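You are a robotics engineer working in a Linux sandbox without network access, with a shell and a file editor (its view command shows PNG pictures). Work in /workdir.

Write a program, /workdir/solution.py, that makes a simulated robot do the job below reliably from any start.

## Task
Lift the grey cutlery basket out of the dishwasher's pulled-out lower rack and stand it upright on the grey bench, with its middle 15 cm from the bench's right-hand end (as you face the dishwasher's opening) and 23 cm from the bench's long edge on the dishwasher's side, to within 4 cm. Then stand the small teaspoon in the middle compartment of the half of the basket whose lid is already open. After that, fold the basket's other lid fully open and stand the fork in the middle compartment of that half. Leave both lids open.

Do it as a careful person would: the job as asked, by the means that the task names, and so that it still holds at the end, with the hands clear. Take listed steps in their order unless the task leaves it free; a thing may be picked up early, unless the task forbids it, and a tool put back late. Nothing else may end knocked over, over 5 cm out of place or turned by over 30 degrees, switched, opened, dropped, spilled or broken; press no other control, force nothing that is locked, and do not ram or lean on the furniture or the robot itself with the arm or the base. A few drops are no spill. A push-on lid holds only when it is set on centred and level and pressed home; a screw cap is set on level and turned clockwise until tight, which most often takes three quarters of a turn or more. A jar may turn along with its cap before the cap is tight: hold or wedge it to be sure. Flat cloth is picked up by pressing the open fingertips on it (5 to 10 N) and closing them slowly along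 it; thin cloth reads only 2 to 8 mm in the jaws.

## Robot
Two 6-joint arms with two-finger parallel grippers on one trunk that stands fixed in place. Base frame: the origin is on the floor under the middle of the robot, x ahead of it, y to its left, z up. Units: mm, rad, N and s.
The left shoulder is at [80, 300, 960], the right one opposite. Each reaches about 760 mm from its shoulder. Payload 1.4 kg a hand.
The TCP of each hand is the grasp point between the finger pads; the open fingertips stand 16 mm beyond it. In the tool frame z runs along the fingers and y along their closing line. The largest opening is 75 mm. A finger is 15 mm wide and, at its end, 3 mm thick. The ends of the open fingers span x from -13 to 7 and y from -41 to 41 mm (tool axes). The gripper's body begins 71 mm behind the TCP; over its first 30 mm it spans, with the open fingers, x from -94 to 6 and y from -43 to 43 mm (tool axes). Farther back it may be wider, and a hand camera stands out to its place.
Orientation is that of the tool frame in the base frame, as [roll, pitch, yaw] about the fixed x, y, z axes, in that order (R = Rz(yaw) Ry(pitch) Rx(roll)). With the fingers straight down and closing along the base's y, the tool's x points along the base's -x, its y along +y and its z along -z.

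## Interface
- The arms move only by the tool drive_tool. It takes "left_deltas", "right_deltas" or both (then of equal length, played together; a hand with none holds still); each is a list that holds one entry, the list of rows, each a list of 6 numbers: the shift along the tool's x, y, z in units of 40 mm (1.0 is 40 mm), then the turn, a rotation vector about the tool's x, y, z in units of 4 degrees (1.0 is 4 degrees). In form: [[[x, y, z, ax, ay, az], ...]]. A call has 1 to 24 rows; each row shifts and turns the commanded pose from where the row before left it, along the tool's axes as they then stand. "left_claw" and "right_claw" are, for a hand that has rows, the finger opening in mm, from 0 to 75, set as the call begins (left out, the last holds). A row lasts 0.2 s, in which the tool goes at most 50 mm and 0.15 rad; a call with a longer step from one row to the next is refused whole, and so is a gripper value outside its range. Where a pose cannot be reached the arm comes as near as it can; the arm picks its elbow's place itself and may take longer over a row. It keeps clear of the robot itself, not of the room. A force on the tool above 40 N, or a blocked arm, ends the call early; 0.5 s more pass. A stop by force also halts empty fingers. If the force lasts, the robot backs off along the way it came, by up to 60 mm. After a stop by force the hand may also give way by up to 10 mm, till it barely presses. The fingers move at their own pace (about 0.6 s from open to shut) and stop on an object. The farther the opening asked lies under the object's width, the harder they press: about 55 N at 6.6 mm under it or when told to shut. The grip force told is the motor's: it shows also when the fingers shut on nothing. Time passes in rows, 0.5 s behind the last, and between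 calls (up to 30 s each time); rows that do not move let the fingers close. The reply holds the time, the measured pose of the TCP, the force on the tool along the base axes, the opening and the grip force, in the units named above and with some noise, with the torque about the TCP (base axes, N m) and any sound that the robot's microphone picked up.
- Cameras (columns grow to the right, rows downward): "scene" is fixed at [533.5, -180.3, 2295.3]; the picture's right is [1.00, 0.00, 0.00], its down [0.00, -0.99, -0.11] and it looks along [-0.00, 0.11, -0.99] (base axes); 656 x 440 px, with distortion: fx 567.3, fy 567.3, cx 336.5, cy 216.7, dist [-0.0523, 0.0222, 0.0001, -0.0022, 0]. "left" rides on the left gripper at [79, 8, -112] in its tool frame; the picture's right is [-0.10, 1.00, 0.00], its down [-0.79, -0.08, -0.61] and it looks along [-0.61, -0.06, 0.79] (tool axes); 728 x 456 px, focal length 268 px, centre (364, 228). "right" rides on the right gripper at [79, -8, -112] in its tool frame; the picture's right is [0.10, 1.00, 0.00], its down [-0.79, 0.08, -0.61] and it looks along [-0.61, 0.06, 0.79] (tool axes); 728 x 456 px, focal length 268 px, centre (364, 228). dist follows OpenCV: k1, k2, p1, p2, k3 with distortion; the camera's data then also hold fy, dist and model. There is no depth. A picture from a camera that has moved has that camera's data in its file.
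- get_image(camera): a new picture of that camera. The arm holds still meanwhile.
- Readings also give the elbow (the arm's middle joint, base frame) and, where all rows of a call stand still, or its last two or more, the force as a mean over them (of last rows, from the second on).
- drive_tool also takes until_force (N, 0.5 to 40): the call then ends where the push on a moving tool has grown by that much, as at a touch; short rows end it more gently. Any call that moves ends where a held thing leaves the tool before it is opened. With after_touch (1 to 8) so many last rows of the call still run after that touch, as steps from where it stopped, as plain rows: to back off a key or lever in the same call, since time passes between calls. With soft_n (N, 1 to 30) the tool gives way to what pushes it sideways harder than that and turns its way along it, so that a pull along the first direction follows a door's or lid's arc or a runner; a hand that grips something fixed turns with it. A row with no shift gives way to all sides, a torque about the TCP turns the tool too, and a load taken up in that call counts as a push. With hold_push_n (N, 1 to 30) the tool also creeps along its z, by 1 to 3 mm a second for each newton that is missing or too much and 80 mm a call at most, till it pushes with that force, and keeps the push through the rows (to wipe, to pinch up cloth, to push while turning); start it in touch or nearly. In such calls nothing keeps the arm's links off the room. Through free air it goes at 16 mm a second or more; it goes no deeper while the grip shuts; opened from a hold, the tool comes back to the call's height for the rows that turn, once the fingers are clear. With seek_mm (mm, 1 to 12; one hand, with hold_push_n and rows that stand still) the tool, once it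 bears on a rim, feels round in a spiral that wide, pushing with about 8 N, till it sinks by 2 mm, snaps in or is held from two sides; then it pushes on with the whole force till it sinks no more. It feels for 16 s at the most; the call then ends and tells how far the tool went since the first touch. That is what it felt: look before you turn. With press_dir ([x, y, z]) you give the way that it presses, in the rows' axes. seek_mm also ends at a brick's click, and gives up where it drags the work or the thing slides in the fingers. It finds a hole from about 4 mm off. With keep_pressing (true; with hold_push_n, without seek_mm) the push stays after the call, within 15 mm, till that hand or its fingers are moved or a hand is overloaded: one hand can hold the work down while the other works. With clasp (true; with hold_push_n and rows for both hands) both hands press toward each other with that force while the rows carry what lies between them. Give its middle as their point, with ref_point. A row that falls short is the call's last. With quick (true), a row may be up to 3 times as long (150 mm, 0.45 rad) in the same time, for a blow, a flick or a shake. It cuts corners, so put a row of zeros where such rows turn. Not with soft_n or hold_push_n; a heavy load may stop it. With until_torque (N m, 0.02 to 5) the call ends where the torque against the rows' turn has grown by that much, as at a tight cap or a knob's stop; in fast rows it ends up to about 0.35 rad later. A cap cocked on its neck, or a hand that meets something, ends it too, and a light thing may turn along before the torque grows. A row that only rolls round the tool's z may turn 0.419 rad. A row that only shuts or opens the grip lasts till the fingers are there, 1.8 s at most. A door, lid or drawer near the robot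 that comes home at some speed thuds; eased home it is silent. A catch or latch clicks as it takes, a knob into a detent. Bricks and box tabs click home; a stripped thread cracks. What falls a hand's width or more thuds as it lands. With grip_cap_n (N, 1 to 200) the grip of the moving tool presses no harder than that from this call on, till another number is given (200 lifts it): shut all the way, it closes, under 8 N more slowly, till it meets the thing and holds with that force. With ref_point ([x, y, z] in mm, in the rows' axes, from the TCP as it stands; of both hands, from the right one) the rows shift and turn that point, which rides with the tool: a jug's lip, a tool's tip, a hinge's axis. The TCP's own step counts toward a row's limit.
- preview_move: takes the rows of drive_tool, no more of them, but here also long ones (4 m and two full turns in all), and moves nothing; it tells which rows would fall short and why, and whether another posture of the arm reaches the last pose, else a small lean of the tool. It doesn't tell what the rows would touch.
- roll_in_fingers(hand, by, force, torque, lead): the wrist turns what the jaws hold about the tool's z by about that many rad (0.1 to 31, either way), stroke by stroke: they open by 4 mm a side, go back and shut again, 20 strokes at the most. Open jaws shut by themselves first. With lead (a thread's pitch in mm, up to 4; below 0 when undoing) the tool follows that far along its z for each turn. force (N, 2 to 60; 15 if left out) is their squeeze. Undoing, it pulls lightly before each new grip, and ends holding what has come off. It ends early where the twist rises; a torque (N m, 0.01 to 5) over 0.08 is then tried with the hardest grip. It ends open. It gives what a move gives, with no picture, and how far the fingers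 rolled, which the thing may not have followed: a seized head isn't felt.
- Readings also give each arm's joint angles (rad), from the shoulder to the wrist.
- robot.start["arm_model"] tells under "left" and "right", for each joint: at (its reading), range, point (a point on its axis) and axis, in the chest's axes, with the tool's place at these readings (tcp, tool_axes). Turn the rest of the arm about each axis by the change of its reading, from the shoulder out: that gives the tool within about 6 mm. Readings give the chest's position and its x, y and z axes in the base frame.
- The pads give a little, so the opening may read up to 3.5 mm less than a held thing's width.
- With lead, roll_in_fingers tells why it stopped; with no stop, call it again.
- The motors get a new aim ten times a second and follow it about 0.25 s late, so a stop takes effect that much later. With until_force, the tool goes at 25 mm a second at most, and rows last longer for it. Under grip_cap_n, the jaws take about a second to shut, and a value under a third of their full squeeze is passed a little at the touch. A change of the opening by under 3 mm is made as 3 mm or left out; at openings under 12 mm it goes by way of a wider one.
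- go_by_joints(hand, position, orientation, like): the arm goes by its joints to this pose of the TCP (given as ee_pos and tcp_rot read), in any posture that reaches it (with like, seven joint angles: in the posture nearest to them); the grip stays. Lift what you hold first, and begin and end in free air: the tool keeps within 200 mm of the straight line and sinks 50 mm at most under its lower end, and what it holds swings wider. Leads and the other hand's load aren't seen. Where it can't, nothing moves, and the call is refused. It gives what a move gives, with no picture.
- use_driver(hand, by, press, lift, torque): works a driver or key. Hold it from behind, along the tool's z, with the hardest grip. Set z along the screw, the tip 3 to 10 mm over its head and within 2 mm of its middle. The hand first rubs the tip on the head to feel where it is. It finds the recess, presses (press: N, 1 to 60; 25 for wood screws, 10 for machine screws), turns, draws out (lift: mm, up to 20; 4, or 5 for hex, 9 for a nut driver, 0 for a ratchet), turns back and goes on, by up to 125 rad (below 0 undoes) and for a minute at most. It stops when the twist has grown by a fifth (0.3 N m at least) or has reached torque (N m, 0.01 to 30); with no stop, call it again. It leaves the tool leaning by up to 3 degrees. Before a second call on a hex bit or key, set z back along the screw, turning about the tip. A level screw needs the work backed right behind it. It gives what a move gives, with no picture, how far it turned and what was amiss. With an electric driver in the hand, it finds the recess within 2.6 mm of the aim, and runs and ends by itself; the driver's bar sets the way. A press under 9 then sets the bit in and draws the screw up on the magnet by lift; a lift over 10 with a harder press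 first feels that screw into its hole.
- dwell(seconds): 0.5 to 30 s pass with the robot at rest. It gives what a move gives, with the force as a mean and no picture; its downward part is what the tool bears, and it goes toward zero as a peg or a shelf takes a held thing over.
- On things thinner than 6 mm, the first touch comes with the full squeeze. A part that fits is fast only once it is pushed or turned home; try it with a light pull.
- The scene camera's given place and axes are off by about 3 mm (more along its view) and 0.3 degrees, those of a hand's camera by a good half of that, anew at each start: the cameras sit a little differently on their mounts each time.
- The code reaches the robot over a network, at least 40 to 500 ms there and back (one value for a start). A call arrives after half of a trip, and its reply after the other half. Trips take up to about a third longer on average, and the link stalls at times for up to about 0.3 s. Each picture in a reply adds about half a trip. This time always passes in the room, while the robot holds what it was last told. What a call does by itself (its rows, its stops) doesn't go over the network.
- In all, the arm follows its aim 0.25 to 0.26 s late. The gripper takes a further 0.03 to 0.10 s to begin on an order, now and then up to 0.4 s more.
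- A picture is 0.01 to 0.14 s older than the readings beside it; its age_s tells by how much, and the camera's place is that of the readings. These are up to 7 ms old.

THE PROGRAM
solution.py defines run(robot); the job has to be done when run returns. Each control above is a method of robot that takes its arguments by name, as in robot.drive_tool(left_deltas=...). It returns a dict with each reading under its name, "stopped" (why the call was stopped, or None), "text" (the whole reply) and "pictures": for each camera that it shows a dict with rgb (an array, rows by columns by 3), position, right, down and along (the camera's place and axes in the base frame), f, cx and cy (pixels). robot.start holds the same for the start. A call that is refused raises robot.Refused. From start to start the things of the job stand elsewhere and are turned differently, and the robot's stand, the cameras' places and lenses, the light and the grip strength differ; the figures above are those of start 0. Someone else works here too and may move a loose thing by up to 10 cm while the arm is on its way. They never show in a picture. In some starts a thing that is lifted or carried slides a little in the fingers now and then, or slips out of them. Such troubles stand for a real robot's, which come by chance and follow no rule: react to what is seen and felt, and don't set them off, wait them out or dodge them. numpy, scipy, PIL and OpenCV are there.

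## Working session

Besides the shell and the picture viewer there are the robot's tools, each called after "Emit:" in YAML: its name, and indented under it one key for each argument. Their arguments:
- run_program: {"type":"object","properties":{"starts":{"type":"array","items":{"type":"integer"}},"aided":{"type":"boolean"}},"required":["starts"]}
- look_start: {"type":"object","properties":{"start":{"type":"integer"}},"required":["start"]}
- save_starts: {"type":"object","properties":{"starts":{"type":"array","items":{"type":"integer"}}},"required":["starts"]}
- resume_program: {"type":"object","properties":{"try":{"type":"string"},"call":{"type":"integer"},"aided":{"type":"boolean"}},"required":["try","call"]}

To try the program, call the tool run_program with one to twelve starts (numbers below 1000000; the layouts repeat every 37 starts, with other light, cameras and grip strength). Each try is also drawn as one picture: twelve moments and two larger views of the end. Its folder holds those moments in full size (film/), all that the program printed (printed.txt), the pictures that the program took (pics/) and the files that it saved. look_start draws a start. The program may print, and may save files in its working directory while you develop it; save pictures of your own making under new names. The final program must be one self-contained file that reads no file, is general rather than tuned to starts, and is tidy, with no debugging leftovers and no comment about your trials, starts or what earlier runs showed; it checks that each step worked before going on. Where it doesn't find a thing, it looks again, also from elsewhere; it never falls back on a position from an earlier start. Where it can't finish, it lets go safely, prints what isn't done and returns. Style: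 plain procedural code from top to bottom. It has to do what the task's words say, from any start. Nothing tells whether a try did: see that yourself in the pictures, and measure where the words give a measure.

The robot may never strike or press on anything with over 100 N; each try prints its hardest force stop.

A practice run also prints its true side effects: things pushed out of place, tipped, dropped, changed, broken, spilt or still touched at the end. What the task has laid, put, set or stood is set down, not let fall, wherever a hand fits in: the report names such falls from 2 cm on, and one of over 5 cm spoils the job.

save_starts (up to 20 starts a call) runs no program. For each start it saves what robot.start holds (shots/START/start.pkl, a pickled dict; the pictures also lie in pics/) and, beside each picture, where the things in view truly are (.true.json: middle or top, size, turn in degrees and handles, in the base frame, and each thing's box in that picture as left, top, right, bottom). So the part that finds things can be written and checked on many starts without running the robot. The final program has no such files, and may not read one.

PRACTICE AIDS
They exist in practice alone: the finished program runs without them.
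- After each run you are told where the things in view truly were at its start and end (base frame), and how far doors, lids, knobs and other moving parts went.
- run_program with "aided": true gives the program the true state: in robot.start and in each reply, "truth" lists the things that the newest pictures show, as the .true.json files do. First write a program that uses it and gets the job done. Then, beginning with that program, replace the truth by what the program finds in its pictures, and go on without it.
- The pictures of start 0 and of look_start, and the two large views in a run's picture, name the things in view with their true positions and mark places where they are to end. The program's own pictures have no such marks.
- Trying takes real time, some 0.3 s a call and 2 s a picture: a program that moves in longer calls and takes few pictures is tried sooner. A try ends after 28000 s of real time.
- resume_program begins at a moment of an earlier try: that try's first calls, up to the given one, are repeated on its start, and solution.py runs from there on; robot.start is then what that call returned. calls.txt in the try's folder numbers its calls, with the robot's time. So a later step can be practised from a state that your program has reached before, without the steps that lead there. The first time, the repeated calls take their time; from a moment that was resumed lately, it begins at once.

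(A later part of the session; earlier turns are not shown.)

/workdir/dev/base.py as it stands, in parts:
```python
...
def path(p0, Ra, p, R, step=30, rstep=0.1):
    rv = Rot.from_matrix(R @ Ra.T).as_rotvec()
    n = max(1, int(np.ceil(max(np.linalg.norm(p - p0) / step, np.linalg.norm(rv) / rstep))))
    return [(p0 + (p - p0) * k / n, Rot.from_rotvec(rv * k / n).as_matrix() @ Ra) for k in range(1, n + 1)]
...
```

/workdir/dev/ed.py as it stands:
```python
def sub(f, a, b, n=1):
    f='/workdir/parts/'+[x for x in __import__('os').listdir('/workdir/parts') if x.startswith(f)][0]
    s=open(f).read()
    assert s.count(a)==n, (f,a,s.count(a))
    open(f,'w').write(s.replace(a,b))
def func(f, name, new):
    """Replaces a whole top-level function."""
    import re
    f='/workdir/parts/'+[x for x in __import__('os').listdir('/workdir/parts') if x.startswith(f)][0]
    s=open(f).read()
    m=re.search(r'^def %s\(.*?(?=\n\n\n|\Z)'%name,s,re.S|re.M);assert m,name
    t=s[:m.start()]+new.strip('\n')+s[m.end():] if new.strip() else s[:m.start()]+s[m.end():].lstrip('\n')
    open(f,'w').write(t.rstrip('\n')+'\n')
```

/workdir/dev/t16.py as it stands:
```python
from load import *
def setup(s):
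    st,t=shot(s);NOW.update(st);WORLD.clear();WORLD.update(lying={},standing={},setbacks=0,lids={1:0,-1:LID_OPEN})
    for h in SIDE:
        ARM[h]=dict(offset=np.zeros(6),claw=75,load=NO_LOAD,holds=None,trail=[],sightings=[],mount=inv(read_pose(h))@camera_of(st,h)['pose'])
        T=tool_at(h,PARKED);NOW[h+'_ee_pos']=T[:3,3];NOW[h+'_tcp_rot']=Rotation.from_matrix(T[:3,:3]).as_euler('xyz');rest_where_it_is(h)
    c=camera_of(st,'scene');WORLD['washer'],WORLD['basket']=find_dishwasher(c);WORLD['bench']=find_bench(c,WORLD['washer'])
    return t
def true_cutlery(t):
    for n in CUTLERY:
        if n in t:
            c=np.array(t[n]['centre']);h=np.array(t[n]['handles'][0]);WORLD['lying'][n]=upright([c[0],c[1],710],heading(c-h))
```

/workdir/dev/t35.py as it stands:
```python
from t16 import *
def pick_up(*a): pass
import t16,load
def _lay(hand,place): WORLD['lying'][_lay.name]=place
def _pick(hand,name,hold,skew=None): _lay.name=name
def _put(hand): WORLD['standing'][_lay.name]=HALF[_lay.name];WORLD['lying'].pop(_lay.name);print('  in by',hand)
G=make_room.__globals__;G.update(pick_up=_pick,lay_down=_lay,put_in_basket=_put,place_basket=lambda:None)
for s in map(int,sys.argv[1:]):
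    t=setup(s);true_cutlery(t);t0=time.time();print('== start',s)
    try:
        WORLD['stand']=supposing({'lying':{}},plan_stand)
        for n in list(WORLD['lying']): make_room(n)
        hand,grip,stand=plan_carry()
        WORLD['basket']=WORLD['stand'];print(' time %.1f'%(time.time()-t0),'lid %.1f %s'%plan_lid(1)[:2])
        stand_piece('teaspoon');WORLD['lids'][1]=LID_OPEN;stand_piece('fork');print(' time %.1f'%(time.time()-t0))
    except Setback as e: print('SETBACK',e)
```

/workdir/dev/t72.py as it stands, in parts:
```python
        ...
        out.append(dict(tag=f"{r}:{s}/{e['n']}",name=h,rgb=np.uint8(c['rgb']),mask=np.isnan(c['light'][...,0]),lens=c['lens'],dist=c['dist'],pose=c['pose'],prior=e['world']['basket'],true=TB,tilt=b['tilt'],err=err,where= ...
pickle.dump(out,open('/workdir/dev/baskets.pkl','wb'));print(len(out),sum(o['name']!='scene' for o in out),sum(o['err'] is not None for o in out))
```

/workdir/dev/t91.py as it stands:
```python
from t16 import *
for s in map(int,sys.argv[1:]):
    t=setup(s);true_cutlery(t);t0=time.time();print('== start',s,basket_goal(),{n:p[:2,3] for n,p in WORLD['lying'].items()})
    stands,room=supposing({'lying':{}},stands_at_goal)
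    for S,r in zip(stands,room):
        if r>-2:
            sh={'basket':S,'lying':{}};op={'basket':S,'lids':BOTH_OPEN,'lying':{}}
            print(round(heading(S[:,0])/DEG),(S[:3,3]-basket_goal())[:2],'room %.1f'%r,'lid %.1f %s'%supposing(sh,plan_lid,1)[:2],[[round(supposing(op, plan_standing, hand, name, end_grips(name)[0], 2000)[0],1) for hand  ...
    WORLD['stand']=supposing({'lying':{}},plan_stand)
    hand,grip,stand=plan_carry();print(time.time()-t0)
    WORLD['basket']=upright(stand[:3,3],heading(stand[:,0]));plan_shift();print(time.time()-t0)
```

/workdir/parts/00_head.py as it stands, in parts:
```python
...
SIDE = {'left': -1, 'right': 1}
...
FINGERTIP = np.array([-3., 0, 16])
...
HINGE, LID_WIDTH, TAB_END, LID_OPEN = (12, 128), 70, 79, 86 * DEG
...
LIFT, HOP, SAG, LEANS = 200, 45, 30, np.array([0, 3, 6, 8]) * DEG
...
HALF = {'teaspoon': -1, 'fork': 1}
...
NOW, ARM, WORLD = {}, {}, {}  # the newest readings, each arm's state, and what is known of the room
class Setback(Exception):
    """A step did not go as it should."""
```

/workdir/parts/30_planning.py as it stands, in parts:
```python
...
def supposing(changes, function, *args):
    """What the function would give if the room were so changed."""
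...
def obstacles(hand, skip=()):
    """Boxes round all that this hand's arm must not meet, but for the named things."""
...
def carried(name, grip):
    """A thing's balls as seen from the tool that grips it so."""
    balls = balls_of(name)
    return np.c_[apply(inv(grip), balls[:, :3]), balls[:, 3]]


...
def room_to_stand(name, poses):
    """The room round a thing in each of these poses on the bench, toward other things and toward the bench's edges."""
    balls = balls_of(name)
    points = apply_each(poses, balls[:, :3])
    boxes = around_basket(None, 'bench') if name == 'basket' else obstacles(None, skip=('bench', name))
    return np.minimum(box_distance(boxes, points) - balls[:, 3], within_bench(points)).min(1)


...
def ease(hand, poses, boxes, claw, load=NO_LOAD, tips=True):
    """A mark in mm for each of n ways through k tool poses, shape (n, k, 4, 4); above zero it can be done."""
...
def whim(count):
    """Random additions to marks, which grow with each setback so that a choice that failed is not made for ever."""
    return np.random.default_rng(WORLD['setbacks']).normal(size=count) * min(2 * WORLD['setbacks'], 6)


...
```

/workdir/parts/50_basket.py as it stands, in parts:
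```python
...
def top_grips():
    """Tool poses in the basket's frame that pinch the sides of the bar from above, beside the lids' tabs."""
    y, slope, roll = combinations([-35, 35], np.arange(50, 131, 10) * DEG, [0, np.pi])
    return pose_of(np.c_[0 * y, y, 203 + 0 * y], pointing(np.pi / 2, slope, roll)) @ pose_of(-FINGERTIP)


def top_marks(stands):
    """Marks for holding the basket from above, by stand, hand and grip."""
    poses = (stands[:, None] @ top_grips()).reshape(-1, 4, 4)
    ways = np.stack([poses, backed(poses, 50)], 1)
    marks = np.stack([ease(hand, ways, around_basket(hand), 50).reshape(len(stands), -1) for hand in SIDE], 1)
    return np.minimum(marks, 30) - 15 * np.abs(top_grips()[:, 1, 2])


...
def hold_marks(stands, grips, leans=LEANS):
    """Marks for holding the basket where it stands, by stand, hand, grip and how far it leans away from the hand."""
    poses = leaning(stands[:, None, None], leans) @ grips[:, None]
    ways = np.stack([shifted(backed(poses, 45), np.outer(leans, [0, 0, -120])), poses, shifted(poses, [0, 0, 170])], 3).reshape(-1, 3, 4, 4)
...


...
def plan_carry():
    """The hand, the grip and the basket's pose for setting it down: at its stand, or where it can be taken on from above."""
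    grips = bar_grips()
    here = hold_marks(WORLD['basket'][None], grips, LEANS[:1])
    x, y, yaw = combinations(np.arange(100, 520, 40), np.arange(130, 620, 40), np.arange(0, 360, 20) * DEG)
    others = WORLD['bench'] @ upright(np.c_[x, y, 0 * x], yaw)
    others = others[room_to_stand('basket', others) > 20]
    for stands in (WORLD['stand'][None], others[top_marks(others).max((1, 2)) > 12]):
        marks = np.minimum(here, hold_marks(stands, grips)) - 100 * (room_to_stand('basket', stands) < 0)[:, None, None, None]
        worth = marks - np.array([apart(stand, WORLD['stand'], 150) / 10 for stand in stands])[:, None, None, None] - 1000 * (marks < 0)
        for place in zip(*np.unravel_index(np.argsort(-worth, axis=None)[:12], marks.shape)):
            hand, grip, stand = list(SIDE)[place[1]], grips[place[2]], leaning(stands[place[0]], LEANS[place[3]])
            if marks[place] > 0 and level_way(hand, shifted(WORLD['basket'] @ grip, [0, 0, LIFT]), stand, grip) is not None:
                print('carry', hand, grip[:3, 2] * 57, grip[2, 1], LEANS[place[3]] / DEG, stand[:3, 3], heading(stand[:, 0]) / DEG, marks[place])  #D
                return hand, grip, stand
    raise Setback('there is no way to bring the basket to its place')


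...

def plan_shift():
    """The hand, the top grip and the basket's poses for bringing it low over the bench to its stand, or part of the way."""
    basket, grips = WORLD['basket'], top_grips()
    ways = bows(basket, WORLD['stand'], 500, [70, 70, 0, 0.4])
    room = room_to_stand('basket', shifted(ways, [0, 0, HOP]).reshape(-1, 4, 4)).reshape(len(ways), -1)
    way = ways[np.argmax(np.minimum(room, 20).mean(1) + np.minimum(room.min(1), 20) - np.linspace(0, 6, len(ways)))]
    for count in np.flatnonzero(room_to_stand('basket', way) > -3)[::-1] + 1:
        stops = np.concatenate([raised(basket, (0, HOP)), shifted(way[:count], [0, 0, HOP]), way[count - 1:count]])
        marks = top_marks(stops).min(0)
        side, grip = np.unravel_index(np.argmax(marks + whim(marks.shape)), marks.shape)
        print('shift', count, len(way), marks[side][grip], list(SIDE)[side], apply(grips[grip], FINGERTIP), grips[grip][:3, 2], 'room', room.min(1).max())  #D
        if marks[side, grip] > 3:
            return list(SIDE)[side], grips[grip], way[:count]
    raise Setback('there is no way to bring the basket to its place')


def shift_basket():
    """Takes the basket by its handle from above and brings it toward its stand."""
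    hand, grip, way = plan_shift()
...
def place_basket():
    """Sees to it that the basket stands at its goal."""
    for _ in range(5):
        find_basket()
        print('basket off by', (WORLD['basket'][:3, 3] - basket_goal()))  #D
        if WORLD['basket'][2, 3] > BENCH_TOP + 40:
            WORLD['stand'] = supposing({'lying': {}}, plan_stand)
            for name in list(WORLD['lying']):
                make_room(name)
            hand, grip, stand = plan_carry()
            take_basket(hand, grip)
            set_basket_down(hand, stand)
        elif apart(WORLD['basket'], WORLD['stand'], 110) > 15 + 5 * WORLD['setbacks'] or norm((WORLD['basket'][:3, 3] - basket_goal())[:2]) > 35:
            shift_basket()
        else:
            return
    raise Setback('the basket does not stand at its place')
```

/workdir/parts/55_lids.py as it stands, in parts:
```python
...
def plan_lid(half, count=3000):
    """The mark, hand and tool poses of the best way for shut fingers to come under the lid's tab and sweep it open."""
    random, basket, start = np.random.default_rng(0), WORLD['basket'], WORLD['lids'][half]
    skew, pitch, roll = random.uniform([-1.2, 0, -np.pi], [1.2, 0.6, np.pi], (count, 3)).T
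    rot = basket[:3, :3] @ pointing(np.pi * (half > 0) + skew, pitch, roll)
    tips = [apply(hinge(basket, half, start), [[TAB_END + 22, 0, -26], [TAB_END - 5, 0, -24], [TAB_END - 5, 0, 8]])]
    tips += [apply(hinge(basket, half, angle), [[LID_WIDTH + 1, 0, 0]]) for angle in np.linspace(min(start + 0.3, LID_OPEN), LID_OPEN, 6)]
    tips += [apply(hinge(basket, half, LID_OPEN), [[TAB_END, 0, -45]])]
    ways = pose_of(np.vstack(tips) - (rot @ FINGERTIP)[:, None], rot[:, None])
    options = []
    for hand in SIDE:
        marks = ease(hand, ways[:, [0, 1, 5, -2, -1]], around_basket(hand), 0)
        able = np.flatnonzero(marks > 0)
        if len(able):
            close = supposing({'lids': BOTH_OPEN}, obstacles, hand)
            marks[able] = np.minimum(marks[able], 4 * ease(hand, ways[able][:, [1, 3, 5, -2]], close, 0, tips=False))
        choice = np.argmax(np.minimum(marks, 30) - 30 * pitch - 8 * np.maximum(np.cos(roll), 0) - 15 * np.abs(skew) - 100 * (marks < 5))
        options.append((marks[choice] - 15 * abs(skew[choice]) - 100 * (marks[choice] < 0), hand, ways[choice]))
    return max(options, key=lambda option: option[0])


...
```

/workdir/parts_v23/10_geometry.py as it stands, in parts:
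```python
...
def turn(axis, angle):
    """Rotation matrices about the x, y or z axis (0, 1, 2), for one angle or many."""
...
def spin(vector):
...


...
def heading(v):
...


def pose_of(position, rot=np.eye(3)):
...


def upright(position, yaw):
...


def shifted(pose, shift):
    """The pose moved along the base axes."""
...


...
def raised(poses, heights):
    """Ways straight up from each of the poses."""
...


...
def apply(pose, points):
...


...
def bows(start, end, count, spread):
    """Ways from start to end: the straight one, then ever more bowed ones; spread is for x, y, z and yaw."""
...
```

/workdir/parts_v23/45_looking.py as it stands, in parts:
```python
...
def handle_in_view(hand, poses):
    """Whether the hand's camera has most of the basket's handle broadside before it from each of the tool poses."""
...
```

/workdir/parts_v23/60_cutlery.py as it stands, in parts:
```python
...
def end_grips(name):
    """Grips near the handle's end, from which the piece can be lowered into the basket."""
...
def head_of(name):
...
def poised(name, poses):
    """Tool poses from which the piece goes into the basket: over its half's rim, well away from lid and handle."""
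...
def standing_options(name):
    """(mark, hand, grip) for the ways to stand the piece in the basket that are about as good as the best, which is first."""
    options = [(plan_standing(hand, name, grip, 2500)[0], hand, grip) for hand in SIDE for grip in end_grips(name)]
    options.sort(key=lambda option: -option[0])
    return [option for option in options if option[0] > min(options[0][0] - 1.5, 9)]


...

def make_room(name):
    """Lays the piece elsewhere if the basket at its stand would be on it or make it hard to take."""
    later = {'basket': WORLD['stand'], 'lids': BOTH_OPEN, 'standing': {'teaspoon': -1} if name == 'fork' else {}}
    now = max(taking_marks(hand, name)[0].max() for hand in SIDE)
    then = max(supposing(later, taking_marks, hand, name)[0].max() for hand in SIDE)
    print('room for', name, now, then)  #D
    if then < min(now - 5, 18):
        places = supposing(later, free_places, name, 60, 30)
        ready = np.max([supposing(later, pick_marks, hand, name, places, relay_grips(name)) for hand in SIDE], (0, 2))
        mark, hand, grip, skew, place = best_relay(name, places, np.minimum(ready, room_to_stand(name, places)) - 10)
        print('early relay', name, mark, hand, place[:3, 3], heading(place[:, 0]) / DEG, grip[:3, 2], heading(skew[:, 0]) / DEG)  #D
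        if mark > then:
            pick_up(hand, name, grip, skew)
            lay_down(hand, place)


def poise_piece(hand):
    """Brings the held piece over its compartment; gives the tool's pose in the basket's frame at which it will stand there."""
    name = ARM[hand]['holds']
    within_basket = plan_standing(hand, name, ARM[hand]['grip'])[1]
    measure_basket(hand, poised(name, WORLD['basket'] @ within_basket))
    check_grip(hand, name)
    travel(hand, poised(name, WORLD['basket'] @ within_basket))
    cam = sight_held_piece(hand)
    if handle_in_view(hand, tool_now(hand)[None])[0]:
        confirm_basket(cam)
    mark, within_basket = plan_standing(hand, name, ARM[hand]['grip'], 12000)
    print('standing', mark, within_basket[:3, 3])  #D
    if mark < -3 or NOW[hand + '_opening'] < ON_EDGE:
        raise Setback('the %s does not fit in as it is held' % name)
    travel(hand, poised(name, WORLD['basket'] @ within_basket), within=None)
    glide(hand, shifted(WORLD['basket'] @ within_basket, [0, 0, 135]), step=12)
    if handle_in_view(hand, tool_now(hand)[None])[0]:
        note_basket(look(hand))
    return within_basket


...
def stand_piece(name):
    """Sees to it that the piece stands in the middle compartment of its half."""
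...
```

```bash
cd /workdir; export OMP_NUM_THREADS=1 OPENBLAS_NUM_THREADS=1; cat > /tmp/e3.py <<'E'
import sys;sys.path.insert(0,'/workdir/dev')
from ed import *
func('60','plan_standing','''
def plan_standing(hand, name, grip, rounds=3):
    """The mark and the tool's pose in the basket's frame at which the piece, so gripped, stands best in its compartment.

    A try tells how the piece leans and is turned, and where its head is; each round scatters new tries round the best ones.
    The head is aimed at the outer part of the compartment, because it tends to droop inward in the fingers.
    It counts against a pose if the hand's camera does not see the piece or the basket's handle on the way.
    """
    random, boxes, load = np.random.default_rng(0), obstacles(hand, skip=('bench',)), carried(name, grip)
    low, high = np.array([[-0.35, -0.35, -3.5, 46, -10, 7], [0.35, 0.35, 3.5, 58, 10, 17]])
    tries = random.uniform(low, high, (2500, 6))
    for done in range(rounds + 1):
        rot = spin(tries[:, :3] * [1, 1, 0]) @ turn(2, tries[:, 2]) @ turn(1, np.pi / 2)
        poses = WORLD['basket'] @ pose_of(tries[:, 3:] * [HALF[name], 1, 1] - rot @ head_of(name), rot) @ grip
        ways = np.concatenate([raised(poses, range(0, 126, 25)), poised(name, poses[:, None])], 1) if done else poses[:, None]
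        marks = ease(hand, ways, boxes, 24, load) - 5 * ~handle_in_view(hand, poised(name, poses)) - 3 * (grip[2, 0] < 0)
        best = np.argsort(10 * np.square(tries[:, :2]).sum(1) - 0.15 * tries[:, 3] + 0.2 * tries[:, 5] - marks)[:8]
        scatter = random.normal(size=(12, 8, 6)) * np.linspace(0, 0.8 ** done, 12)[:, None, None] * [0.08, 0.08, 0.25, 4, 5, 3]
        tries = np.clip(tries[best] + scatter, low, high).reshape(-1, 6)
    return marks[best[0]], inv(WORLD['basket']) @ poses[best[0]]
''')
sub('60',"plan_standing(hand, name, grip, 2500)[0]","plan_standing(hand, name, grip)[0]")
sub('60',"plan_standing(hand, name, ARM[hand]['grip'], 12000)","plan_standing(hand, name, ARM[hand]['grip'], 6)")
sub('50',"end_grips(name)[0], 2000)[0]","end_grips(name)[0])[0]")
E
python3 /tmp/e3.py; sed -i 's/, 2000)\[0\]/)[0]/' dev/t91.py; python3 dev/t91.py 22 23; python3 dev/t35.py 22 23 0 5 12 27 2>&1 | cut -c1-250
```

```text
== start 22 [ 242.5 -304.9  710. ] {'teaspoon': array([562., -62.]), 'fork': array([373., -83.])}
-10 [22. 22.] room 4.2 lid -123.5 left [[np.float64(-1.9), np.float64(-0.4)], [np.float64(6.9), np.float64(1.1)]]
0 [10. 22.] room 9.1 lid -10.8 left [[np.float64(-6.5), np.float64(3.4)], [np.float64(8.4), np.float64(-0.9)]]
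10 [22. 18.] room 3.6 lid 1.6 left [[np.float64(-10.7), np.float64(3.3)], [np.float64(12.0), np.float64(-0.9)]]
170 [22. 22.] room 4.2 lid -106.5 right [[np.float64(-4.6), np.float64(0.1)], [np.float64(2.6), np.float64(2.2)]]
-180 [10. 22.] room 9.1 lid -108.5 right [[np.float64(4.2), np.float64(-6.3)], [np.float64(-5.3), np.float64(-3.9)]]
-170 [22. 18.] room 3.6 lid -109.7 right [[np.float64(3.3), np.float64(-5.5)], [np.float64(-7.2), np.float64(0.0)]]
stand [ 264.5 -286.9  710. ] 10.200000000000003 worth 1.6048866441047327 3.5525665283203125 6
carry right [-53.6  19.5   0. ] -1.0 6.0 [ 588.7 -225.9  710. ] -104.79999999999998 21.176760975983488
10.2643461227417
shift 26 26 -53.99322367547538 right [  0.  35. 203.] [ 0.   0.6 -0.8] room 3.5525665283203125
shift 25 26 -34.63483682640768 right [  0.  35. 203.] [ 0.   0.6 -0.8] room 3.5525665283203125
shift 24 26 -12.150815286814773 right [  0.  35. 203.] [ 0.   0.6 -0.8] room 3.5525665283203125
shift 23 26 12.57346511534642 right [  0.  35. 203.] [ 0.   0.6 -0.8] room 3.5525665283203125
10.583538055419922
== start 23 [ 229.7 -304.4  710. ] {'teaspoon': array([ 547., -156.]), 'fork': array([419.,  12.])}
0 [18. 26.] room 4.5 lid -7.5 left [[np.float64(-7.3), np.float64(2.6)], [np.float64(8.6), np.float64(-0.9)]]
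10 [30. 22.] room -1.4 lid 2.1 left [[np.float64(-12.6), np.float64(2.8)], [np.float64(12.0), np.float64(-0.9)]]
-180 [18. 26.] room 4.5 lid -109.0 right [[np.float64(4.8), np.float64(-3.2)], [np.float64(-2.9), np.float64(-4.8)]]
-170 [30. 22.] room -1.4 lid -108.8 right [[np.float64(5.2), np.float64(-5.5)], [np.float64(-6.5), np.float64(1.1)]]
stand [ 259.7 -282.4  710. ] 10.100000000000009 worth -1.4425805705718602 -1.4425805705718602 3
carry right [-43.7 -36.6   0. ] -1.0 8.0 [ 350.  -226.8  710. ] 114.9 17.25703243411342
6.609460830688477
shift 23 23 1.013624795588898 right [  0. -35. 203.] [-0.  -0.2 -1. ] room -1.0908050537109375
shift 22 23 2.1514878980393295 right [  0. -35. 203.] [-0.  -0.2 -1. ] room -1.0908050537109375
shift 21 23 3.156950584019315 right [  0. -35. 203.] [-0.  -0.2 -1. ] room -1.0908050537109375
6.867981672286987
== start 22
stand [ 264.5 -286.9  710. ] 10.200000000000003 worth 1.6048866441047327 3.5525665283203125 6
room for teaspoon 36.0 36.0
room for fork 36.0 36.0
carry right [-53.6  19.5   0. ] -1.0 6.0 [ 588.7 -225.9  710. ] -104.79999999999998 21.176760975983488
 time 5.6 lid -5.1 left
teaspoon options 3r56/-48 [-205.2]
relay teaspoon 15.14936055455573 right [514.  -95.3 710. ] 100.20000000000003 [-0.4  0.  -0.9] 0.0
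teaspoon options 3r56/-48 [30.]
  in by right
fork options 14l56/-56 13l64/-56 12l56/-72 10l74/-56 9l74/-72 [-205.2 -205.2 -205.2 -205.2 -205.2]
relay fork 36.0 left [386.5 -32.1 710. ] -124.80000000000003 [-0.4  0.  -0.9] 0.0
fork options 14l56/-56 13l64/-56 12l56/-72 10l74/-56 9l74/-72 [30. 30. 30. 30. 30.]
  in by left
 time 22.7
== start 23
stand [ 259.7 -282.4  710. ] 10.100000000000009 worth -1.4425805705718602 -1.4425805705718602 3
room for teaspoon 36.0 36.0
room for fork 36.0 36.0
carry right [-43.7 -36.6   0. ] -1.0 8.0 [ 350.  -226.8  710. ] 114.9 17.25703243411342
 time 3.3 lid 2.1 left
teaspoon options 3r56/-48 [-205.2]
relay teaspoon 36.0 right [491.7 -85.7 710. ] 104.9 [-0.4  0.  -0.9] 0.0
teaspoon options 3r56/-48 [30.]
  in by right
fork options 13l64/-56 13l56/-56 12l56/-72 10l74/-56 9l64/-72 [-205.2 -205.2 -205.2 -205.2 -205.2]
relay fork 36.0 left [417.6   9.9 710. ] -125.10000000000001 [-0.1  0.  -1. ] 0.0
fork options 13l64/-56 13l56/-56 12l56/-72 10l74/-56 9l64/-72 [30.  30.  27.5 30.  30. ]
  in by left
 time 23.5
== start 0
stand [332.4 -33.  710. ] -104.9 worth 21.57952880859375 21.57952880859375 5
room for teaspoon 36.0 36.0
room for fork 18.923614501953125 18.923614501953125
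carry right [-56.8  -5.    0. ] 1.0 6.0 [332.4 -33.  710. ] -104.9 22.47584484038905
 time 5.7 lid 47.6 right
teaspoon options 12l64/-48 12l56/-48 10l74/-48 [26.2 30.  12.2]
  in by left
fork options 13r56/-72 13r64/-56 13r56/-56 13r64/-72 11r74/-56 10r48/-72u 10r48/-56u 10r56/-72u [-191.4 -191.9 -192.7 -190.6 -192.   -36.9  -36.9  -40.4]
relay fork 14.332437853751255 left [304. 203. 710.] 60.09999999999999 [-0.6  0.  -0.8] 0.0
fork options 13r56/-72 13r64/-56 13r56/-56 13r64/-72 11r74/-56 10r48/-72u 10r48/-56u 10r56/-72u [-203.2 -203.5 -204.  -202.7 -203.5  -18.   -12.7   -5.5]
relay fork 16.287071228027344 left [409.  203.1 710. ] 0.09999999999999377 [-0.4  0.  -0.9] 0.0
fork options 13r56/-72 13r64/-56 13r56/-56 13r64/-72 11r74/-56 10r48/-72u 10r48/-56u 10r56/-72u [   7.3   11.9   16.3    6.7 -205.2   -0.9   10.8   -2.8]
  in by right
 time 37.7
== start 5
stand [330.4 -72.5 710. ] -105.0 worth 24.182373046875 24.182373046875 6
room for teaspoon 27.253173828125 27.253173828125
room for fork 36.0 36.0
carry right [-57.   0.   0.] 1.0 6.0 [330.4 -72.5 710. ] -105.0 23.1961669921875
 time 5.3 lid 42.5 right
teaspoon options 12l64/-48 12l56/-48 10l74/-48 [-205.2 -205.2 -205.2]
relay teaspoon 27.253173828125 left [478.8 163.2 710. ] -110.09999999999998 [-0.4  0.  -0.9] 0.0
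teaspoon options 12l64/-48 12l56/-48 10l74/-48 [30. 30. 30.]
  in by left
fork options 14r64/-56 13r56/-56 13r56/-72 13r64/-72 13r74/-56 11r48/-72u 10r64/-56u 10r48/-56u 10r56/-72u 10r56/-56u [-205.2 -205.2 -205.2 -205.2 -205.2 -205.2 -205.2 -205.2 -205.2 -205.2]
relay fork 30.547500610351562 left [433.8 148.3 710. ] -5.100000000000002 [-0.3  0.  -1. ] 0.0
fork options 14r64/-56 13r56/-56 13r56/-72 13r64/-72 13r74/-56 11r48/-72u 10r64/-56u 10r48/-56u 10r56/-72u 10r56/-56u [21.5 24.5 30.  28.1 15.4 24.8  8.4 30.  30.  28.4]
  in by right
 time 30.8
== start 12
stand [376.5 -86.8 710. ] -104.9 worth 20.041188382095527 20.041188382095527 5
room for teaspoon 36.0 36.0
room for fork 36.0 36.0
carry right [-57.   0.   0.] 1.0 3.0 [376.5 -86.8 710. ] -104.9 22.96124267578125
 time 6.3 lid 27.8 right
teaspoon options 12l64/-48 12l56/-48 10l74/-48 [-47.6 -40.1 -47.1]
relay teaspoon 36.0 left [367.  130.2 710. ] -154.90000000000003 [-0.7  0.  -0.7] 0.0
teaspoon options 12l64/-48 12l56/-48 10l74/-48 [ 17.7 -26.2  30. ]
  in by left
fork options 14r56/-56 13r64/-56 13r64/-72 13r56/-72 13r74/-56 10r64/-56u 10r48/-72u 10r48/-56u 10r56/-72u 10r56/-56u 10r64/-72u [-205.2 -205.2 -205.2 -205.2 -205.2 -205.2 -205.2 -205.2 -205.2 -205.2 -205.2]
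relay fork 20.835250854492188 left [336.9 220.1 710. ] 120.09999999999998 [ 0.  0. -1.] 0.0
fork options 14r56/-56 13r64/-56 13r64/-72 13r56/-72 13r74/-56 10r64/-56u 10r48/-72u 10r48/-56u 10r56/-72u 10r56/-56u 10r64/-72u [   9.2   20.8   10.4   -1.1    9.4 -205.2   -5.3    6.    -0.6   10.7   -2.6]
  in by right
 time 30.3
== start 27
stand [384.9 -35.9 710. ] -105.0 worth 23.955050851498413 23.955050851498413 5
room for teaspoon 36.0 36.0
room for fork 36.0 36.0
carry right [-56.8  -5.    0. ] 1.0 3.0 [384.9 -35.9 710. ] -105.0 20.74993287781647
 time 4.6 lid 44.7 right
teaspoon options 12l64/-48 12l56/-48 10l74/-48 [-50.1 -50.5 -53.4]
relay teaspoon 36.0 left [536.3 290.4 710. ] -74.90000000000003 [ 0.4  0.  -0.9] 0.0
teaspoon options 12l64/-48 12l56/-48 10l74/-48 [30. 30. 30.]
  in by left
fork options 14r56/-56 14r64/-56 13r64/-72 13r56/-72 11r74/-56 10r48/-56u 10r48/-72u 10r56/-56u 10r64/-56u [-16.1  -3.5 -13.2 -32.   -4.2 -25.6 -36.9 -19.1  -9.8]
relay fork 28.143848709898638 left [431.5 170.2 710. ] -4.900000000000015 [ 0.  0. -1.] 0.0
fork options 14r56/-56 14r64/-56 13r64/-72 13r56/-72 11r74/-56 10r48/-56u 10r48/-72u 10r56/-56u 10r64/-56u [  28.1   21.3   23.6   24.4    2.5   22.2   22.4    4.5 -205.2]
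  in by right
 time 25.6
```

```bash
cd /workdir; export OMP_NUM_THREADS=1 OPENBLAS_NUM_THREADS=1; cat > /tmp/e4.py <<'E'
import sys;sys.path.insert(0,'/workdir/dev')
from ed import *
sub('55',"options.append((marks[choice] - 15 * abs(skew[choice]) - 100","options.append((marks[choice] - 4 * abs(skew[choice]) - 100")
sub('50',"""    others = others[room_to_stand('basket', others) > 20]
    for stands in (WORLD['stand'][None], others[top_marks(others).max((1, 2)) > 12]):
        marks = np.minimum(here, hold_marks(stands, grips)) - 100 * (room_to_stand('basket', stands) < 0)[:, None, None, None]
""","""    others, direct = others[room_to_stand('basket', others) > 20], WORLD['stand'][None]
    onward = np.minimum(top_marks(others), np.maximum(top_marks(direct), 5)).max((1, 2))
    for stands, most in ((direct, 100 * room_to_stand('basket', direct)), (others, onward)):
        marks = np.minimum(np.minimum(here, hold_marks(stands, grips)), most[:, None, None, None])
""")
E
python3 /tmp/e4.py; python3 dev/t91.py 22 23 | cut -c1-200; cat > dev/t94.py <<'E'
from t16 import *
for s in range(37):
    t=setup(s);print(s,end=' ');supposing({'lying':{}},plan_stand)
E
python3 dev/t94.py
```

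```text
== start 22 [ 242.5 -304.9  710. ] {'teaspoon': array([562., -62.]), 'fork': array([373., -83.])}
-10 [22. 22.] room 4.2 lid -111.2 left [[np.float64(-1.9), np.float64(-0.4)], [np.float64(6.9), np.float64(1.1)]]
0 [10. 22.] room 9.1 lid -0.7 left [[np.float64(-6.5), np.float64(3.4)], [np.float64(8.4), np.float64(-0.9)]]
10 [22. 18.] room 3.6 lid 11.3 left [[np.float64(-10.7), np.float64(3.3)], [np.float64(12.0), np.float64(-0.9)]]
170 [22. 22.] room 4.2 lid -106.2 right [[np.float64(-4.6), np.float64(0.1)], [np.float64(2.6), np.float64(2.2)]]
-180 [10. 22.] room 9.1 lid -106.5 right [[np.float64(4.2), np.float64(-6.3)], [np.float64(-5.3), np.float64(-3.9)]]
-170 [22. 18.] room 3.6 lid -107.8 right [[np.float64(3.3), np.float64(-5.5)], [np.float64(-7.2), np.float64(0.0)]]
stand [ 264.5 -286.9  710. ] 10.200000000000003 worth 3.5525665283203125 3.5525665283203125 5
carry right [-28.5 -49.4   0. ] -1.0 6.0 [ 588.7 -225.9  710. ] 75.2 11.853647252623269
7.49798321723938
shift 17 17 -31.09586399424387 right [  0. -35. 203.] [-0.  -0.6 -0.8] room 3.5525665283203125
shift 16 17 -27.749423905132247 right [  0. -35. 203.] [-0.  -0.6 -0.8] room 3.5525665283203125
shift 15 17 -25.086611848410882 right [  0. -35. 203.] [-0.  -0.6 -0.8] room 3.5525665283203125
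shift 10 17 -9.965309997391607 right [  0. -35. 203.] [-0.  -0.6 -0.8] room 3.5525665283203125
shift 2 17 22.500000000000004 right [  0.  35. 203.] [-0.  -0.5 -0.9] room 3.5525665283203125
7.635656118392944
== start 23 [ 229.7 -304.4  710. ] {'teaspoon': array([ 547., -156.]), 'fork': array([419.,  12.])}
0 [18. 26.] room 4.5 lid 2.9 left [[np.float64(-7.3), np.float64(2.6)], [np.float64(8.6), np.float64(-0.9)]]
10 [30. 22.] room -1.4 lid 11.1 left [[np.float64(-12.6), np.float64(2.8)], [np.float64(12.0), np.float64(-0.9)]]
-180 [18. 26.] room 4.5 lid -106.5 right [[np.float64(4.8), np.float64(-3.2)], [np.float64(-2.9), np.float64(-4.8)]]
-170 [30. 22.] room -1.4 lid -107.4 left [[np.float64(5.2), np.float64(-5.5)], [np.float64(-6.5), np.float64(1.1)]]
stand [ 247.7 -278.4  710. ] 0.1000000000000065 worth 2.915511489509579 4.482666015625 2
carry right [-56.8  -5.    0. ] 1.0 6.0 [ 350.1 -170.3  710. ] -125.10000000000001 22.62892101226405
3.842951774597168
shift 28 28 -0.12054243780078844 right [  0.  35. 203.] [ 0.   0.2 -1. ] room 4.482666015625
shift 27 28 4.824562951662612 right [  0.  35. 203.] [ 0.   0.2 -1. ] room 4.482666015625
4.016284942626953
0 stand [332.4 -33.  710. ] -104.9 worth 21.57952880859375 21.57952880859375 5
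1 stand [321.3 -36.4 710. ] -104.60000000000002 worth 20.232064707125573 20.232064707125573 5
2 stand [336.3 -34.8 710. ] -105.19999999999997 worth 21.467075668470198 21.467075668470198 7
3 stand [330.  -45.9 710. ] -104.80000000000001 worth 22.592376708984375 22.592376708984375 5
4 stand [332.6 -38.2 710. ] -105.0 worth 24.009763332989053 24.009763332989053 5
5 stand [330.4 -72.5 710. ] -105.0 worth 24.182373046875 24.182373046875 6
6 stand [322.9 -86.1 710. ] -104.9 worth 24.15872750357633 24.15872750357633 6
7 stand [328.9 -23.5 710. ] -105.0 worth 24.009763332989053 24.009763332989053 5
8 stand [331.3 -27.8 710. ] -105.1 worth 24.040434218410837 24.040434218410837 5
9 stand [321.7 -44.4 710. ] -105.19999999999997 worth 22.8616943359375 22.8616943359375 5
10 stand [337.3 -24.9 710. ] -105.1 worth 21.467075668470198 21.467075668470198 7
11 stand [330.2 -94.7 710. ] -104.70000000000002 worth 20.200621476704782 20.200621476704782 5
12 stand [376.5 -86.8 710. ] -104.9 worth 20.041188382095527 20.041188382095527 5
13 stand [338.3 -87.3 710. ] -104.9 worth 24.029052734375 24.029052734375 5
14 stand [334.2 -43.8 710. ] -105.0 worth 20.078828321864393 20.078828321864393 6
15 stand [323.6 -85.5 710. ] -105.0 worth 20.197509765625 20.197509765625 6
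16 stand [385. -84. 710.] -105.29999999999997 worth 21.172882080078125 21.172882080078125 5
17 stand [333.6 -32.3 710. ] -104.70000000000002 worth 24.19363407089429 24.19363407089429 6
18 stand [332.3 -82.8 710. ] -105.39999999999996 worth 26.229437251522857 26.229437251522857 6
19 stand [336.9 -36.  710. ] -105.19999999999997 worth 24.01601507540485 24.01601507540485 5
20 stand [327.2 -43.7 710. ] -105.19999999999997 worth 19.9609307672292 19.9609307672292 5
21 stand [328.8 -36.3 710. ] -104.70000000000002 worth 21.467075668470198 21.467075668470198 5
22 stand [ 264.5 -286.9  710. ] 10.200000000000003 worth 3.5525665283203125 3.5525665283203125 5
23 stand [ 247.7 -278.4  710. ] 0.1000000000000065 worth 2.915511489509579 4.482666015625 2
24 stand [333.3 -30.2 710. ] -104.80000000000001 worth 20.262908935546875 20.262908935546875 6
25 stand [332.2 -25.4 710. ] -105.19999999999997 worth 23.061798095703125 23.061798095703125 5
26 stand [342.3 -39.8 710. ] -104.70000000000002 worth 20.1521594330668 20.1521594330668 5
27 stand [384.9 -35.9 710. ] -105.0 worth 23.955050851498413 23.955050851498413 5
28 stand [330.3 -80.3 710. ] -104.70000000000002 worth 20.104092928470067 20.104092928470067 6
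29 stand [330.8 -36.4 710. ] -104.9 worth 21.467075668470198 21.467075668470198 7
30 stand [333.7 -28.5 710. ] -105.29999999999997 worth 24.255889892578125 24.255889892578125 6
31 stand [328.3 -35.1 710. ] -104.9 worth 21.467075668470198 21.467075668470198 6
32 stand [326.8 -88.3 710. ] -105.0 worth 21.467075668470198 21.467075668470198 5
33 stand [341.6 -33.6 710. ] -104.80000000000001 worth 24.058644637486623 24.058644637486623 5
34 stand [328.7 -37.4 710. ] -104.9 worth 24.089291153539534 24.089291153539534 6
35 stand [321.2 -43.9 710. ] -105.19999999999997 worth 24.016015075404795 24.016015075404795 5
36 stand [333.2 -52.5 710. ] -104.80000000000001 worth 20.072631612516375 20.072631612516375 5
```

```bash
cd /workdir; export OMP_NUM_THREADS=1 OPENBLAS_NUM_THREADS=1; cat > /tmp/e5.py <<'E'
import sys;sys.path.insert(0,'/workdir/dev')
from ed import *
sub('50',"np.maximum(top_marks(direct), 5))","top_marks(direct))")
func('50','plan_shift','''
def plan_shift():
    """The hand, the top grip and the basket's poses for bringing it low over the bench to its stand, or part of the way."""
    ways, plans = bows(WORLD['basket'], WORLD['stand'], 500, [70, 70, 0, 0.4]), []
    room = room_to_stand('basket', shifted(ways, [0, 0, HOP]).reshape(-1, 4, 4)).reshape(len(ways), -1)
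    roomy = np.minimum(room, 20).mean(1) + np.minimum(room.min(1), 20) - np.linspace(0, 6, len(ways))
    for k in np.argsort(-roomy)[:8]:
        so_far = np.minimum.accumulate(top_marks(np.concatenate([[WORLD['basket']], shifted(ways[k], [0, 0, HOP])])))[1:]
        marks = np.minimum(so_far, 100 * (room_to_stand('basket', ways[k])[:, None, None] + 3))
        worth = marks + whim(marks.shape) + roomy[k] + 15 * np.arange(len(marks))[:, None, None] - 1000 * (marks < 1)
        last, side, grip = np.unravel_index(worth.argmax(), worth.shape)
        plans.append((worth.max(), list(SIDE)[side], top_grips()[grip], ways[k, :last + 1]))
        print('shift', last + 1, len(marks), marks[last, side, grip], list(SIDE)[side], apply(plans[-1][2], FINGERTIP), plans[-1][2][:3, 2], 'room', room[k].min())  #D
    worth, *plan = max(plans, key=lambda plan: plan[0])
    if worth < -300:
        raise Setback('there is no way to bring the basket to its place')
    return plan
''')
sub('50',"""            for name in list(WORLD['lying']):
                make_room(name)
""","""            stand = supposing({'lying': {}}, plan_carry)[2]
            for name in list(WORLD['lying']):
                make_room(name, upright(stand[:3, 3], heading(stand[:, 0])))
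""")
sub('60',"def make_room(name):","def make_room(name, stand):")
sub('60',"if the basket at its stand would","if the basket at the stand would")
sub('60',"later = {'basket': WORLD['stand'],","later = {'basket': stand,")
E
python3 /tmp/e5.py; cat > dev/t35.py <<'E'
from t16 import *
import t16,load
def _lay(hand,place): WORLD['lying'][_lay.name]=place
def _pick(hand,name,hold,skew=None): _lay.name=name
def _put(hand): WORLD['standing'][_lay.name]=HALF[_lay.name];WORLD['lying'].pop(_lay.name);print('  in by',hand)
def _down(hand,stand): WORLD['basket']=upright(stand[:3,3],heading(stand[:,0]))
def _shift(): WORLD['basket']=plan_shift()[2][-1]
G=make_room.__globals__;G.update(pick_up=_pick,lay_down=_lay,put_in_basket=_put,find_basket=lambda:None,take_basket=lambda *a:None,set_basket_down=_down,shift_basket=_shift)
for s in map(int,sys.argv[1:]):
    t=setup(s);true_cutlery(t);t0=time.time();print('== start',s)
    try:
        place_basket();print(' time %.1f'%(time.time()-t0),'lid %.1f %s'%plan_lid(1)[:2])
        stand_piece('teaspoon');WORLD['lids'][1]=LID_OPEN;stand_piece('fork');print(' time %.1f'%(time.time()-t0))
    except Setback as e: print('SETBACK',e)
E
python3 dev/t35.py 22 23 | cut -c1-200
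```

```text
== start 22
basket off by [ 124.9 -391.3  127.2]
stand [ 264.5 -286.9  710. ] 10.200000000000003 worth 3.5525665283203125 3.5525665283203125 5
carry right [-32.7 -46.7   0. ] -1.0 6.0 [ 447.2 -198.1  710. ] 95.2 18.40088363270355
room for teaspoon 36.0 9.5
early relay teaspoon 20.314321185945847 right [481.9 -21.2 710. ] -164.80000000000004 [-0.4  0.  -0.9] 0.0
room for fork 36.0 3.4587650299072266
early relay fork 10.798995971679688 right [ 228.2 -276.6  710. ] -104.79999999999998 [ 0.  0. -1.] 0.0
carry right [-32.7 -46.7   0. ] -1.0 3.0 [ 447.2 -198.1  710. ] 95.2 18.40088363270355
basket off by [204.7 106.8   0. ]
shift 11 19 24.86969785011497 right [  0. -35. 203.] [-0.  -0.3 -0.9] room 3.5525665283203125
shift 13 19 24.86969785011497 right [  0. -35. 203.] [-0.  -0.3 -0.9] room 3.5525665283203125
shift 11 19 22.500000000000004 right [  0. -35. 203.] [-0.  -0.5 -0.9] room 3.5525665283203125
shift 11 19 24.86969785011497 right [  0. -35. 203.] [-0.  -0.3 -0.9] room 3.5525665283203125
shift 9 19 24.86969785011497 right [  0. -35. 203.] [-0.  -0.3 -0.9] room 3.5525665283203125
shift 12 19 24.86969785011497 right [  0. -35. 203.] [-0.  -0.3 -0.9] room 3.5525665283203125
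shift 9 19 24.86969785011497 right [  0. -35. 203.] [-0.  -0.3 -0.9] room 3.5525665283203125
shift 11 19 24.86969785011497 right [  0. -35. 203.] [-0.  -0.3 -0.9] room 3.5525665283203125
basket off by [111.9  99.2   0. ]
shift 3 7 -116.6748046875 left [  0.  35. 203.] [-0.  -0.5 -0.9] room 3.5525665283203125
shift 3 7 -450.372314453125 left [  0. -35. 203.] [ 0.   0.6 -0.8] room 3.5525665283203125
shift 3 7 -88.494873046875 left [  0.  35. 203.] [-0.  -0.5 -0.9] room 3.5525665283203125
shift 3 7 14.199802541758778 right [  0. -35. 203.] [-0.  -0.3 -0.9] room 3.5525665283203125
shift 4 7 -318.0419921875 left [  0. -35. 203.] [ 0.   0.6 -0.8] room 3.5525665283203125
shift 4 7 -180.9295654296875 left [  0.  35. 203.] [-0.  -0.5 -0.9] room 3.5525665283203125
shift 4 7 -370.9869384765625 left [  0. -35. 203.] [ 0.   0.6 -0.8] room 3.5525665283203125
shift 3 7 -314.6942138671875 left [  0. -35. 203.] [ 0.   0.6 -0.8] room 3.5525665283203125
basket off by [75.1 67.8  0. ]
shift 2 4 -488.1439208984375 left [  0. -35. 203.] [ 0.   0.6 -0.8] room 3.5525665283203125
shift 1 4 -161.5386962890625 left [  0.  35. 203.] [-0.  -0.5 -0.9] room 3.5525665283203125
shift 4 4 -700.0 left [  0. -35. 203.] [ 0.   0.6 -0.8] room 3.5525665283203125
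shift 4 4 -700.0 left [  0. -35. 203.] [ 0.   0.6 -0.8] room 3.5525665283203125
shift 1 4 -513.0706787109375 left [  0. -35. 203.] [ 0.   0.6 -0.8] room 3.5525665283203125
shift 1 4 -550.8331298828125 left [  0. -35. 203.] [ 0.   0.6 -0.8] room 3.5525665283203125
shift 4 4 -700.0 left [  0. -35. 203.] [ 0.   0.6 -0.8] room 3.5525665283203125
shift 2 4 16.88426948800098 right [  0. -35. 203.] [-0.  -0.3 -0.9] room 3.5525665283203125
basket off by [69.2 50.5  0. ]
shift 2 4 -423.5992431640625 left [  0. -35. 203.] [ 0.   0.6 -0.8] room 3.5525665283203125
shift 4 4 -700.0 left [  0. -35. 203.] [ 0.   0.6 -0.8] room 3.5525665283203125
shift 1 4 -266.2353515625 left [  0. -35. 203.] [ 0.   0.6 -0.8] room 3.5525665283203125
shift 1 4 -111.8896484375 left [  0.  35. 203.] [-0.  -0.6 -0.8] room 3.5525665283203125
shift 4 4 -700.0 left [  0. -35. 203.] [ 0.   0.6 -0.8] room 3.5525665283203125
shift 4 4 -700.0 left [  0. -35. 203.] [ 0.   0.6 -0.8] room 3.5525665283203125
shift 1 4 -617.9229736328125 left [  0. -35. 203.] [ 0.   0.6 -0.8] room 3.5525665283203125
shift 1 4 16.92962666920176 right [  0. -35. 203.] [-0.  -0.3 -0.9] room 3.5525665283203125
SETBACK the basket does not stand at its place
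== start 23
basket off by [ 126.  -384.3  127.1]
stand [ 247.7 -278.4  710. ] 0.1000000000000065 worth 2.915511489509579 4.482666015625 2
carry right [-57.   0.   0.] -1.0 3.0 [ 463.3 -113.9  710. ] -105.1 23.15185546875
room for teaspoon 36.0 -7.374298992826225
early relay teaspoon 36.0 right [ 258.1 -233.8  710. ] 104.9 [-0.4  0.  -0.9] 0.0
room for fork 36.0 -10.69057989298863
early relay fork 10.97250747680664 right [ 682.3 -234.5  710. ] 14.900000000000002 [ 0.6  0.  -0.8] 0.0
carry right [-57.   0.   0.] -1.0 3.0 [ 463.3 -113.9  710. ] -105.1 23.15185546875
basket off by [233.7 190.5   0. ]
shift 9 23 24.869697850114967 right [  0. -35. 203.] [ 0.   0.3 -0.9] room 4.482666015625
shift 9 23 24.869697850114967 right [  0. -35. 203.] [ 0.   0.3 -0.9] room 4.482666015625
shift 9 23 24.869697850114967 right [  0. -35. 203.] [ 0.   0.3 -0.9] room 4.482666015625
shift 9 23 24.869697850114967 right [  0. -35. 203.] [ 0.   0.3 -0.9] room 4.482666015625
shift 9 23 24.869697850114967 right [  0. -35. 203.] [ 0.   0.3 -0.9] room 4.482666015625
shift 9 23 24.869697850114967 right [  0. -35. 203.] [ 0.   0.3 -0.9] room 4.482666015625
shift 9 23 24.869697850114967 right [  0. -35. 203.] [ 0.   0.3 -0.9] room 4.482666015625
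shift 9 23 24.869697850114967 right [  0. -35. 203.] [ 0.   0.3 -0.9] room 4.482666015625
basket off by [152.1 128.2   0. ]
shift 14 15 -281.76727294921875 left [  0. -35. 203.] [ 0.   0.6 -0.8] room 4.482666015625
shift 6 15 -166.19873046875 right [  0. -35. 203.] [ 0.   0.6 -0.8] room 4.482666015625
shift 7 15 -119.40155029296875 right [  0. -35. 203.] [ 0.   0.6 -0.8] room 4.482666015625
shift 1 15 -134.52606201171875 right [  0. -35. 203.] [ 0.   0.6 -0.8] room 4.482666015625
shift 14 15 -223.6175537109375 left [  0. -35. 203.] [ 0.   0.6 -0.8] room 4.482666015625
shift 6 15 -226.043701171875 left [  0. -35. 203.] [ 0.   0.6 -0.8] room 4.482666015625
shift 8 15 24.869697850114967 right [  0. -35. 203.] [ 0.   0.3 -0.9] room 4.482666015625
shift 14 15 -281.72149658203125 left [  0. -35. 203.] [ 0.   0.6 -0.8] room 4.482666015625
basket off by [97.3 93.6  0. ]
shift 1 7 -425.61798095703125 left [  0. -35. 203.] [ 0.   0.6 -0.8] room 4.482666015625
shift 4 7 -628.5293579101562 left [  0. -35. 203.] [ 0.   0.6 -0.8] room 4.482666015625
shift 4 7 -538.7786865234375 left [  0. -35. 203.] [ 0.   0.6 -0.8] room 4.482666015625
shift 1 7 -589.4622802734375 left [  0. -35. 203.] [ 0.   0.6 -0.8] room 4.482666015625
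shift 6 7 -77.18963623046875 right [  0. -35. 203.] [ 0.   0.6 -0.8] room 4.482666015625
shift 6 7 -254.2572021484375 left [  0. -35. 203.] [ 0.   0.6 -0.8] room 4.482666015625
shift 6 7 -110.5926513671875 right [  0. -35. 203.] [ 0.   0.6 -0.8] room 4.482666015625
shift 6 7 -120.63446044921875 right [  0. -35. 203.] [ 0.   0.6 -0.8] room 4.482666015625
SETBACK there is no way to bring the basket to its place
```

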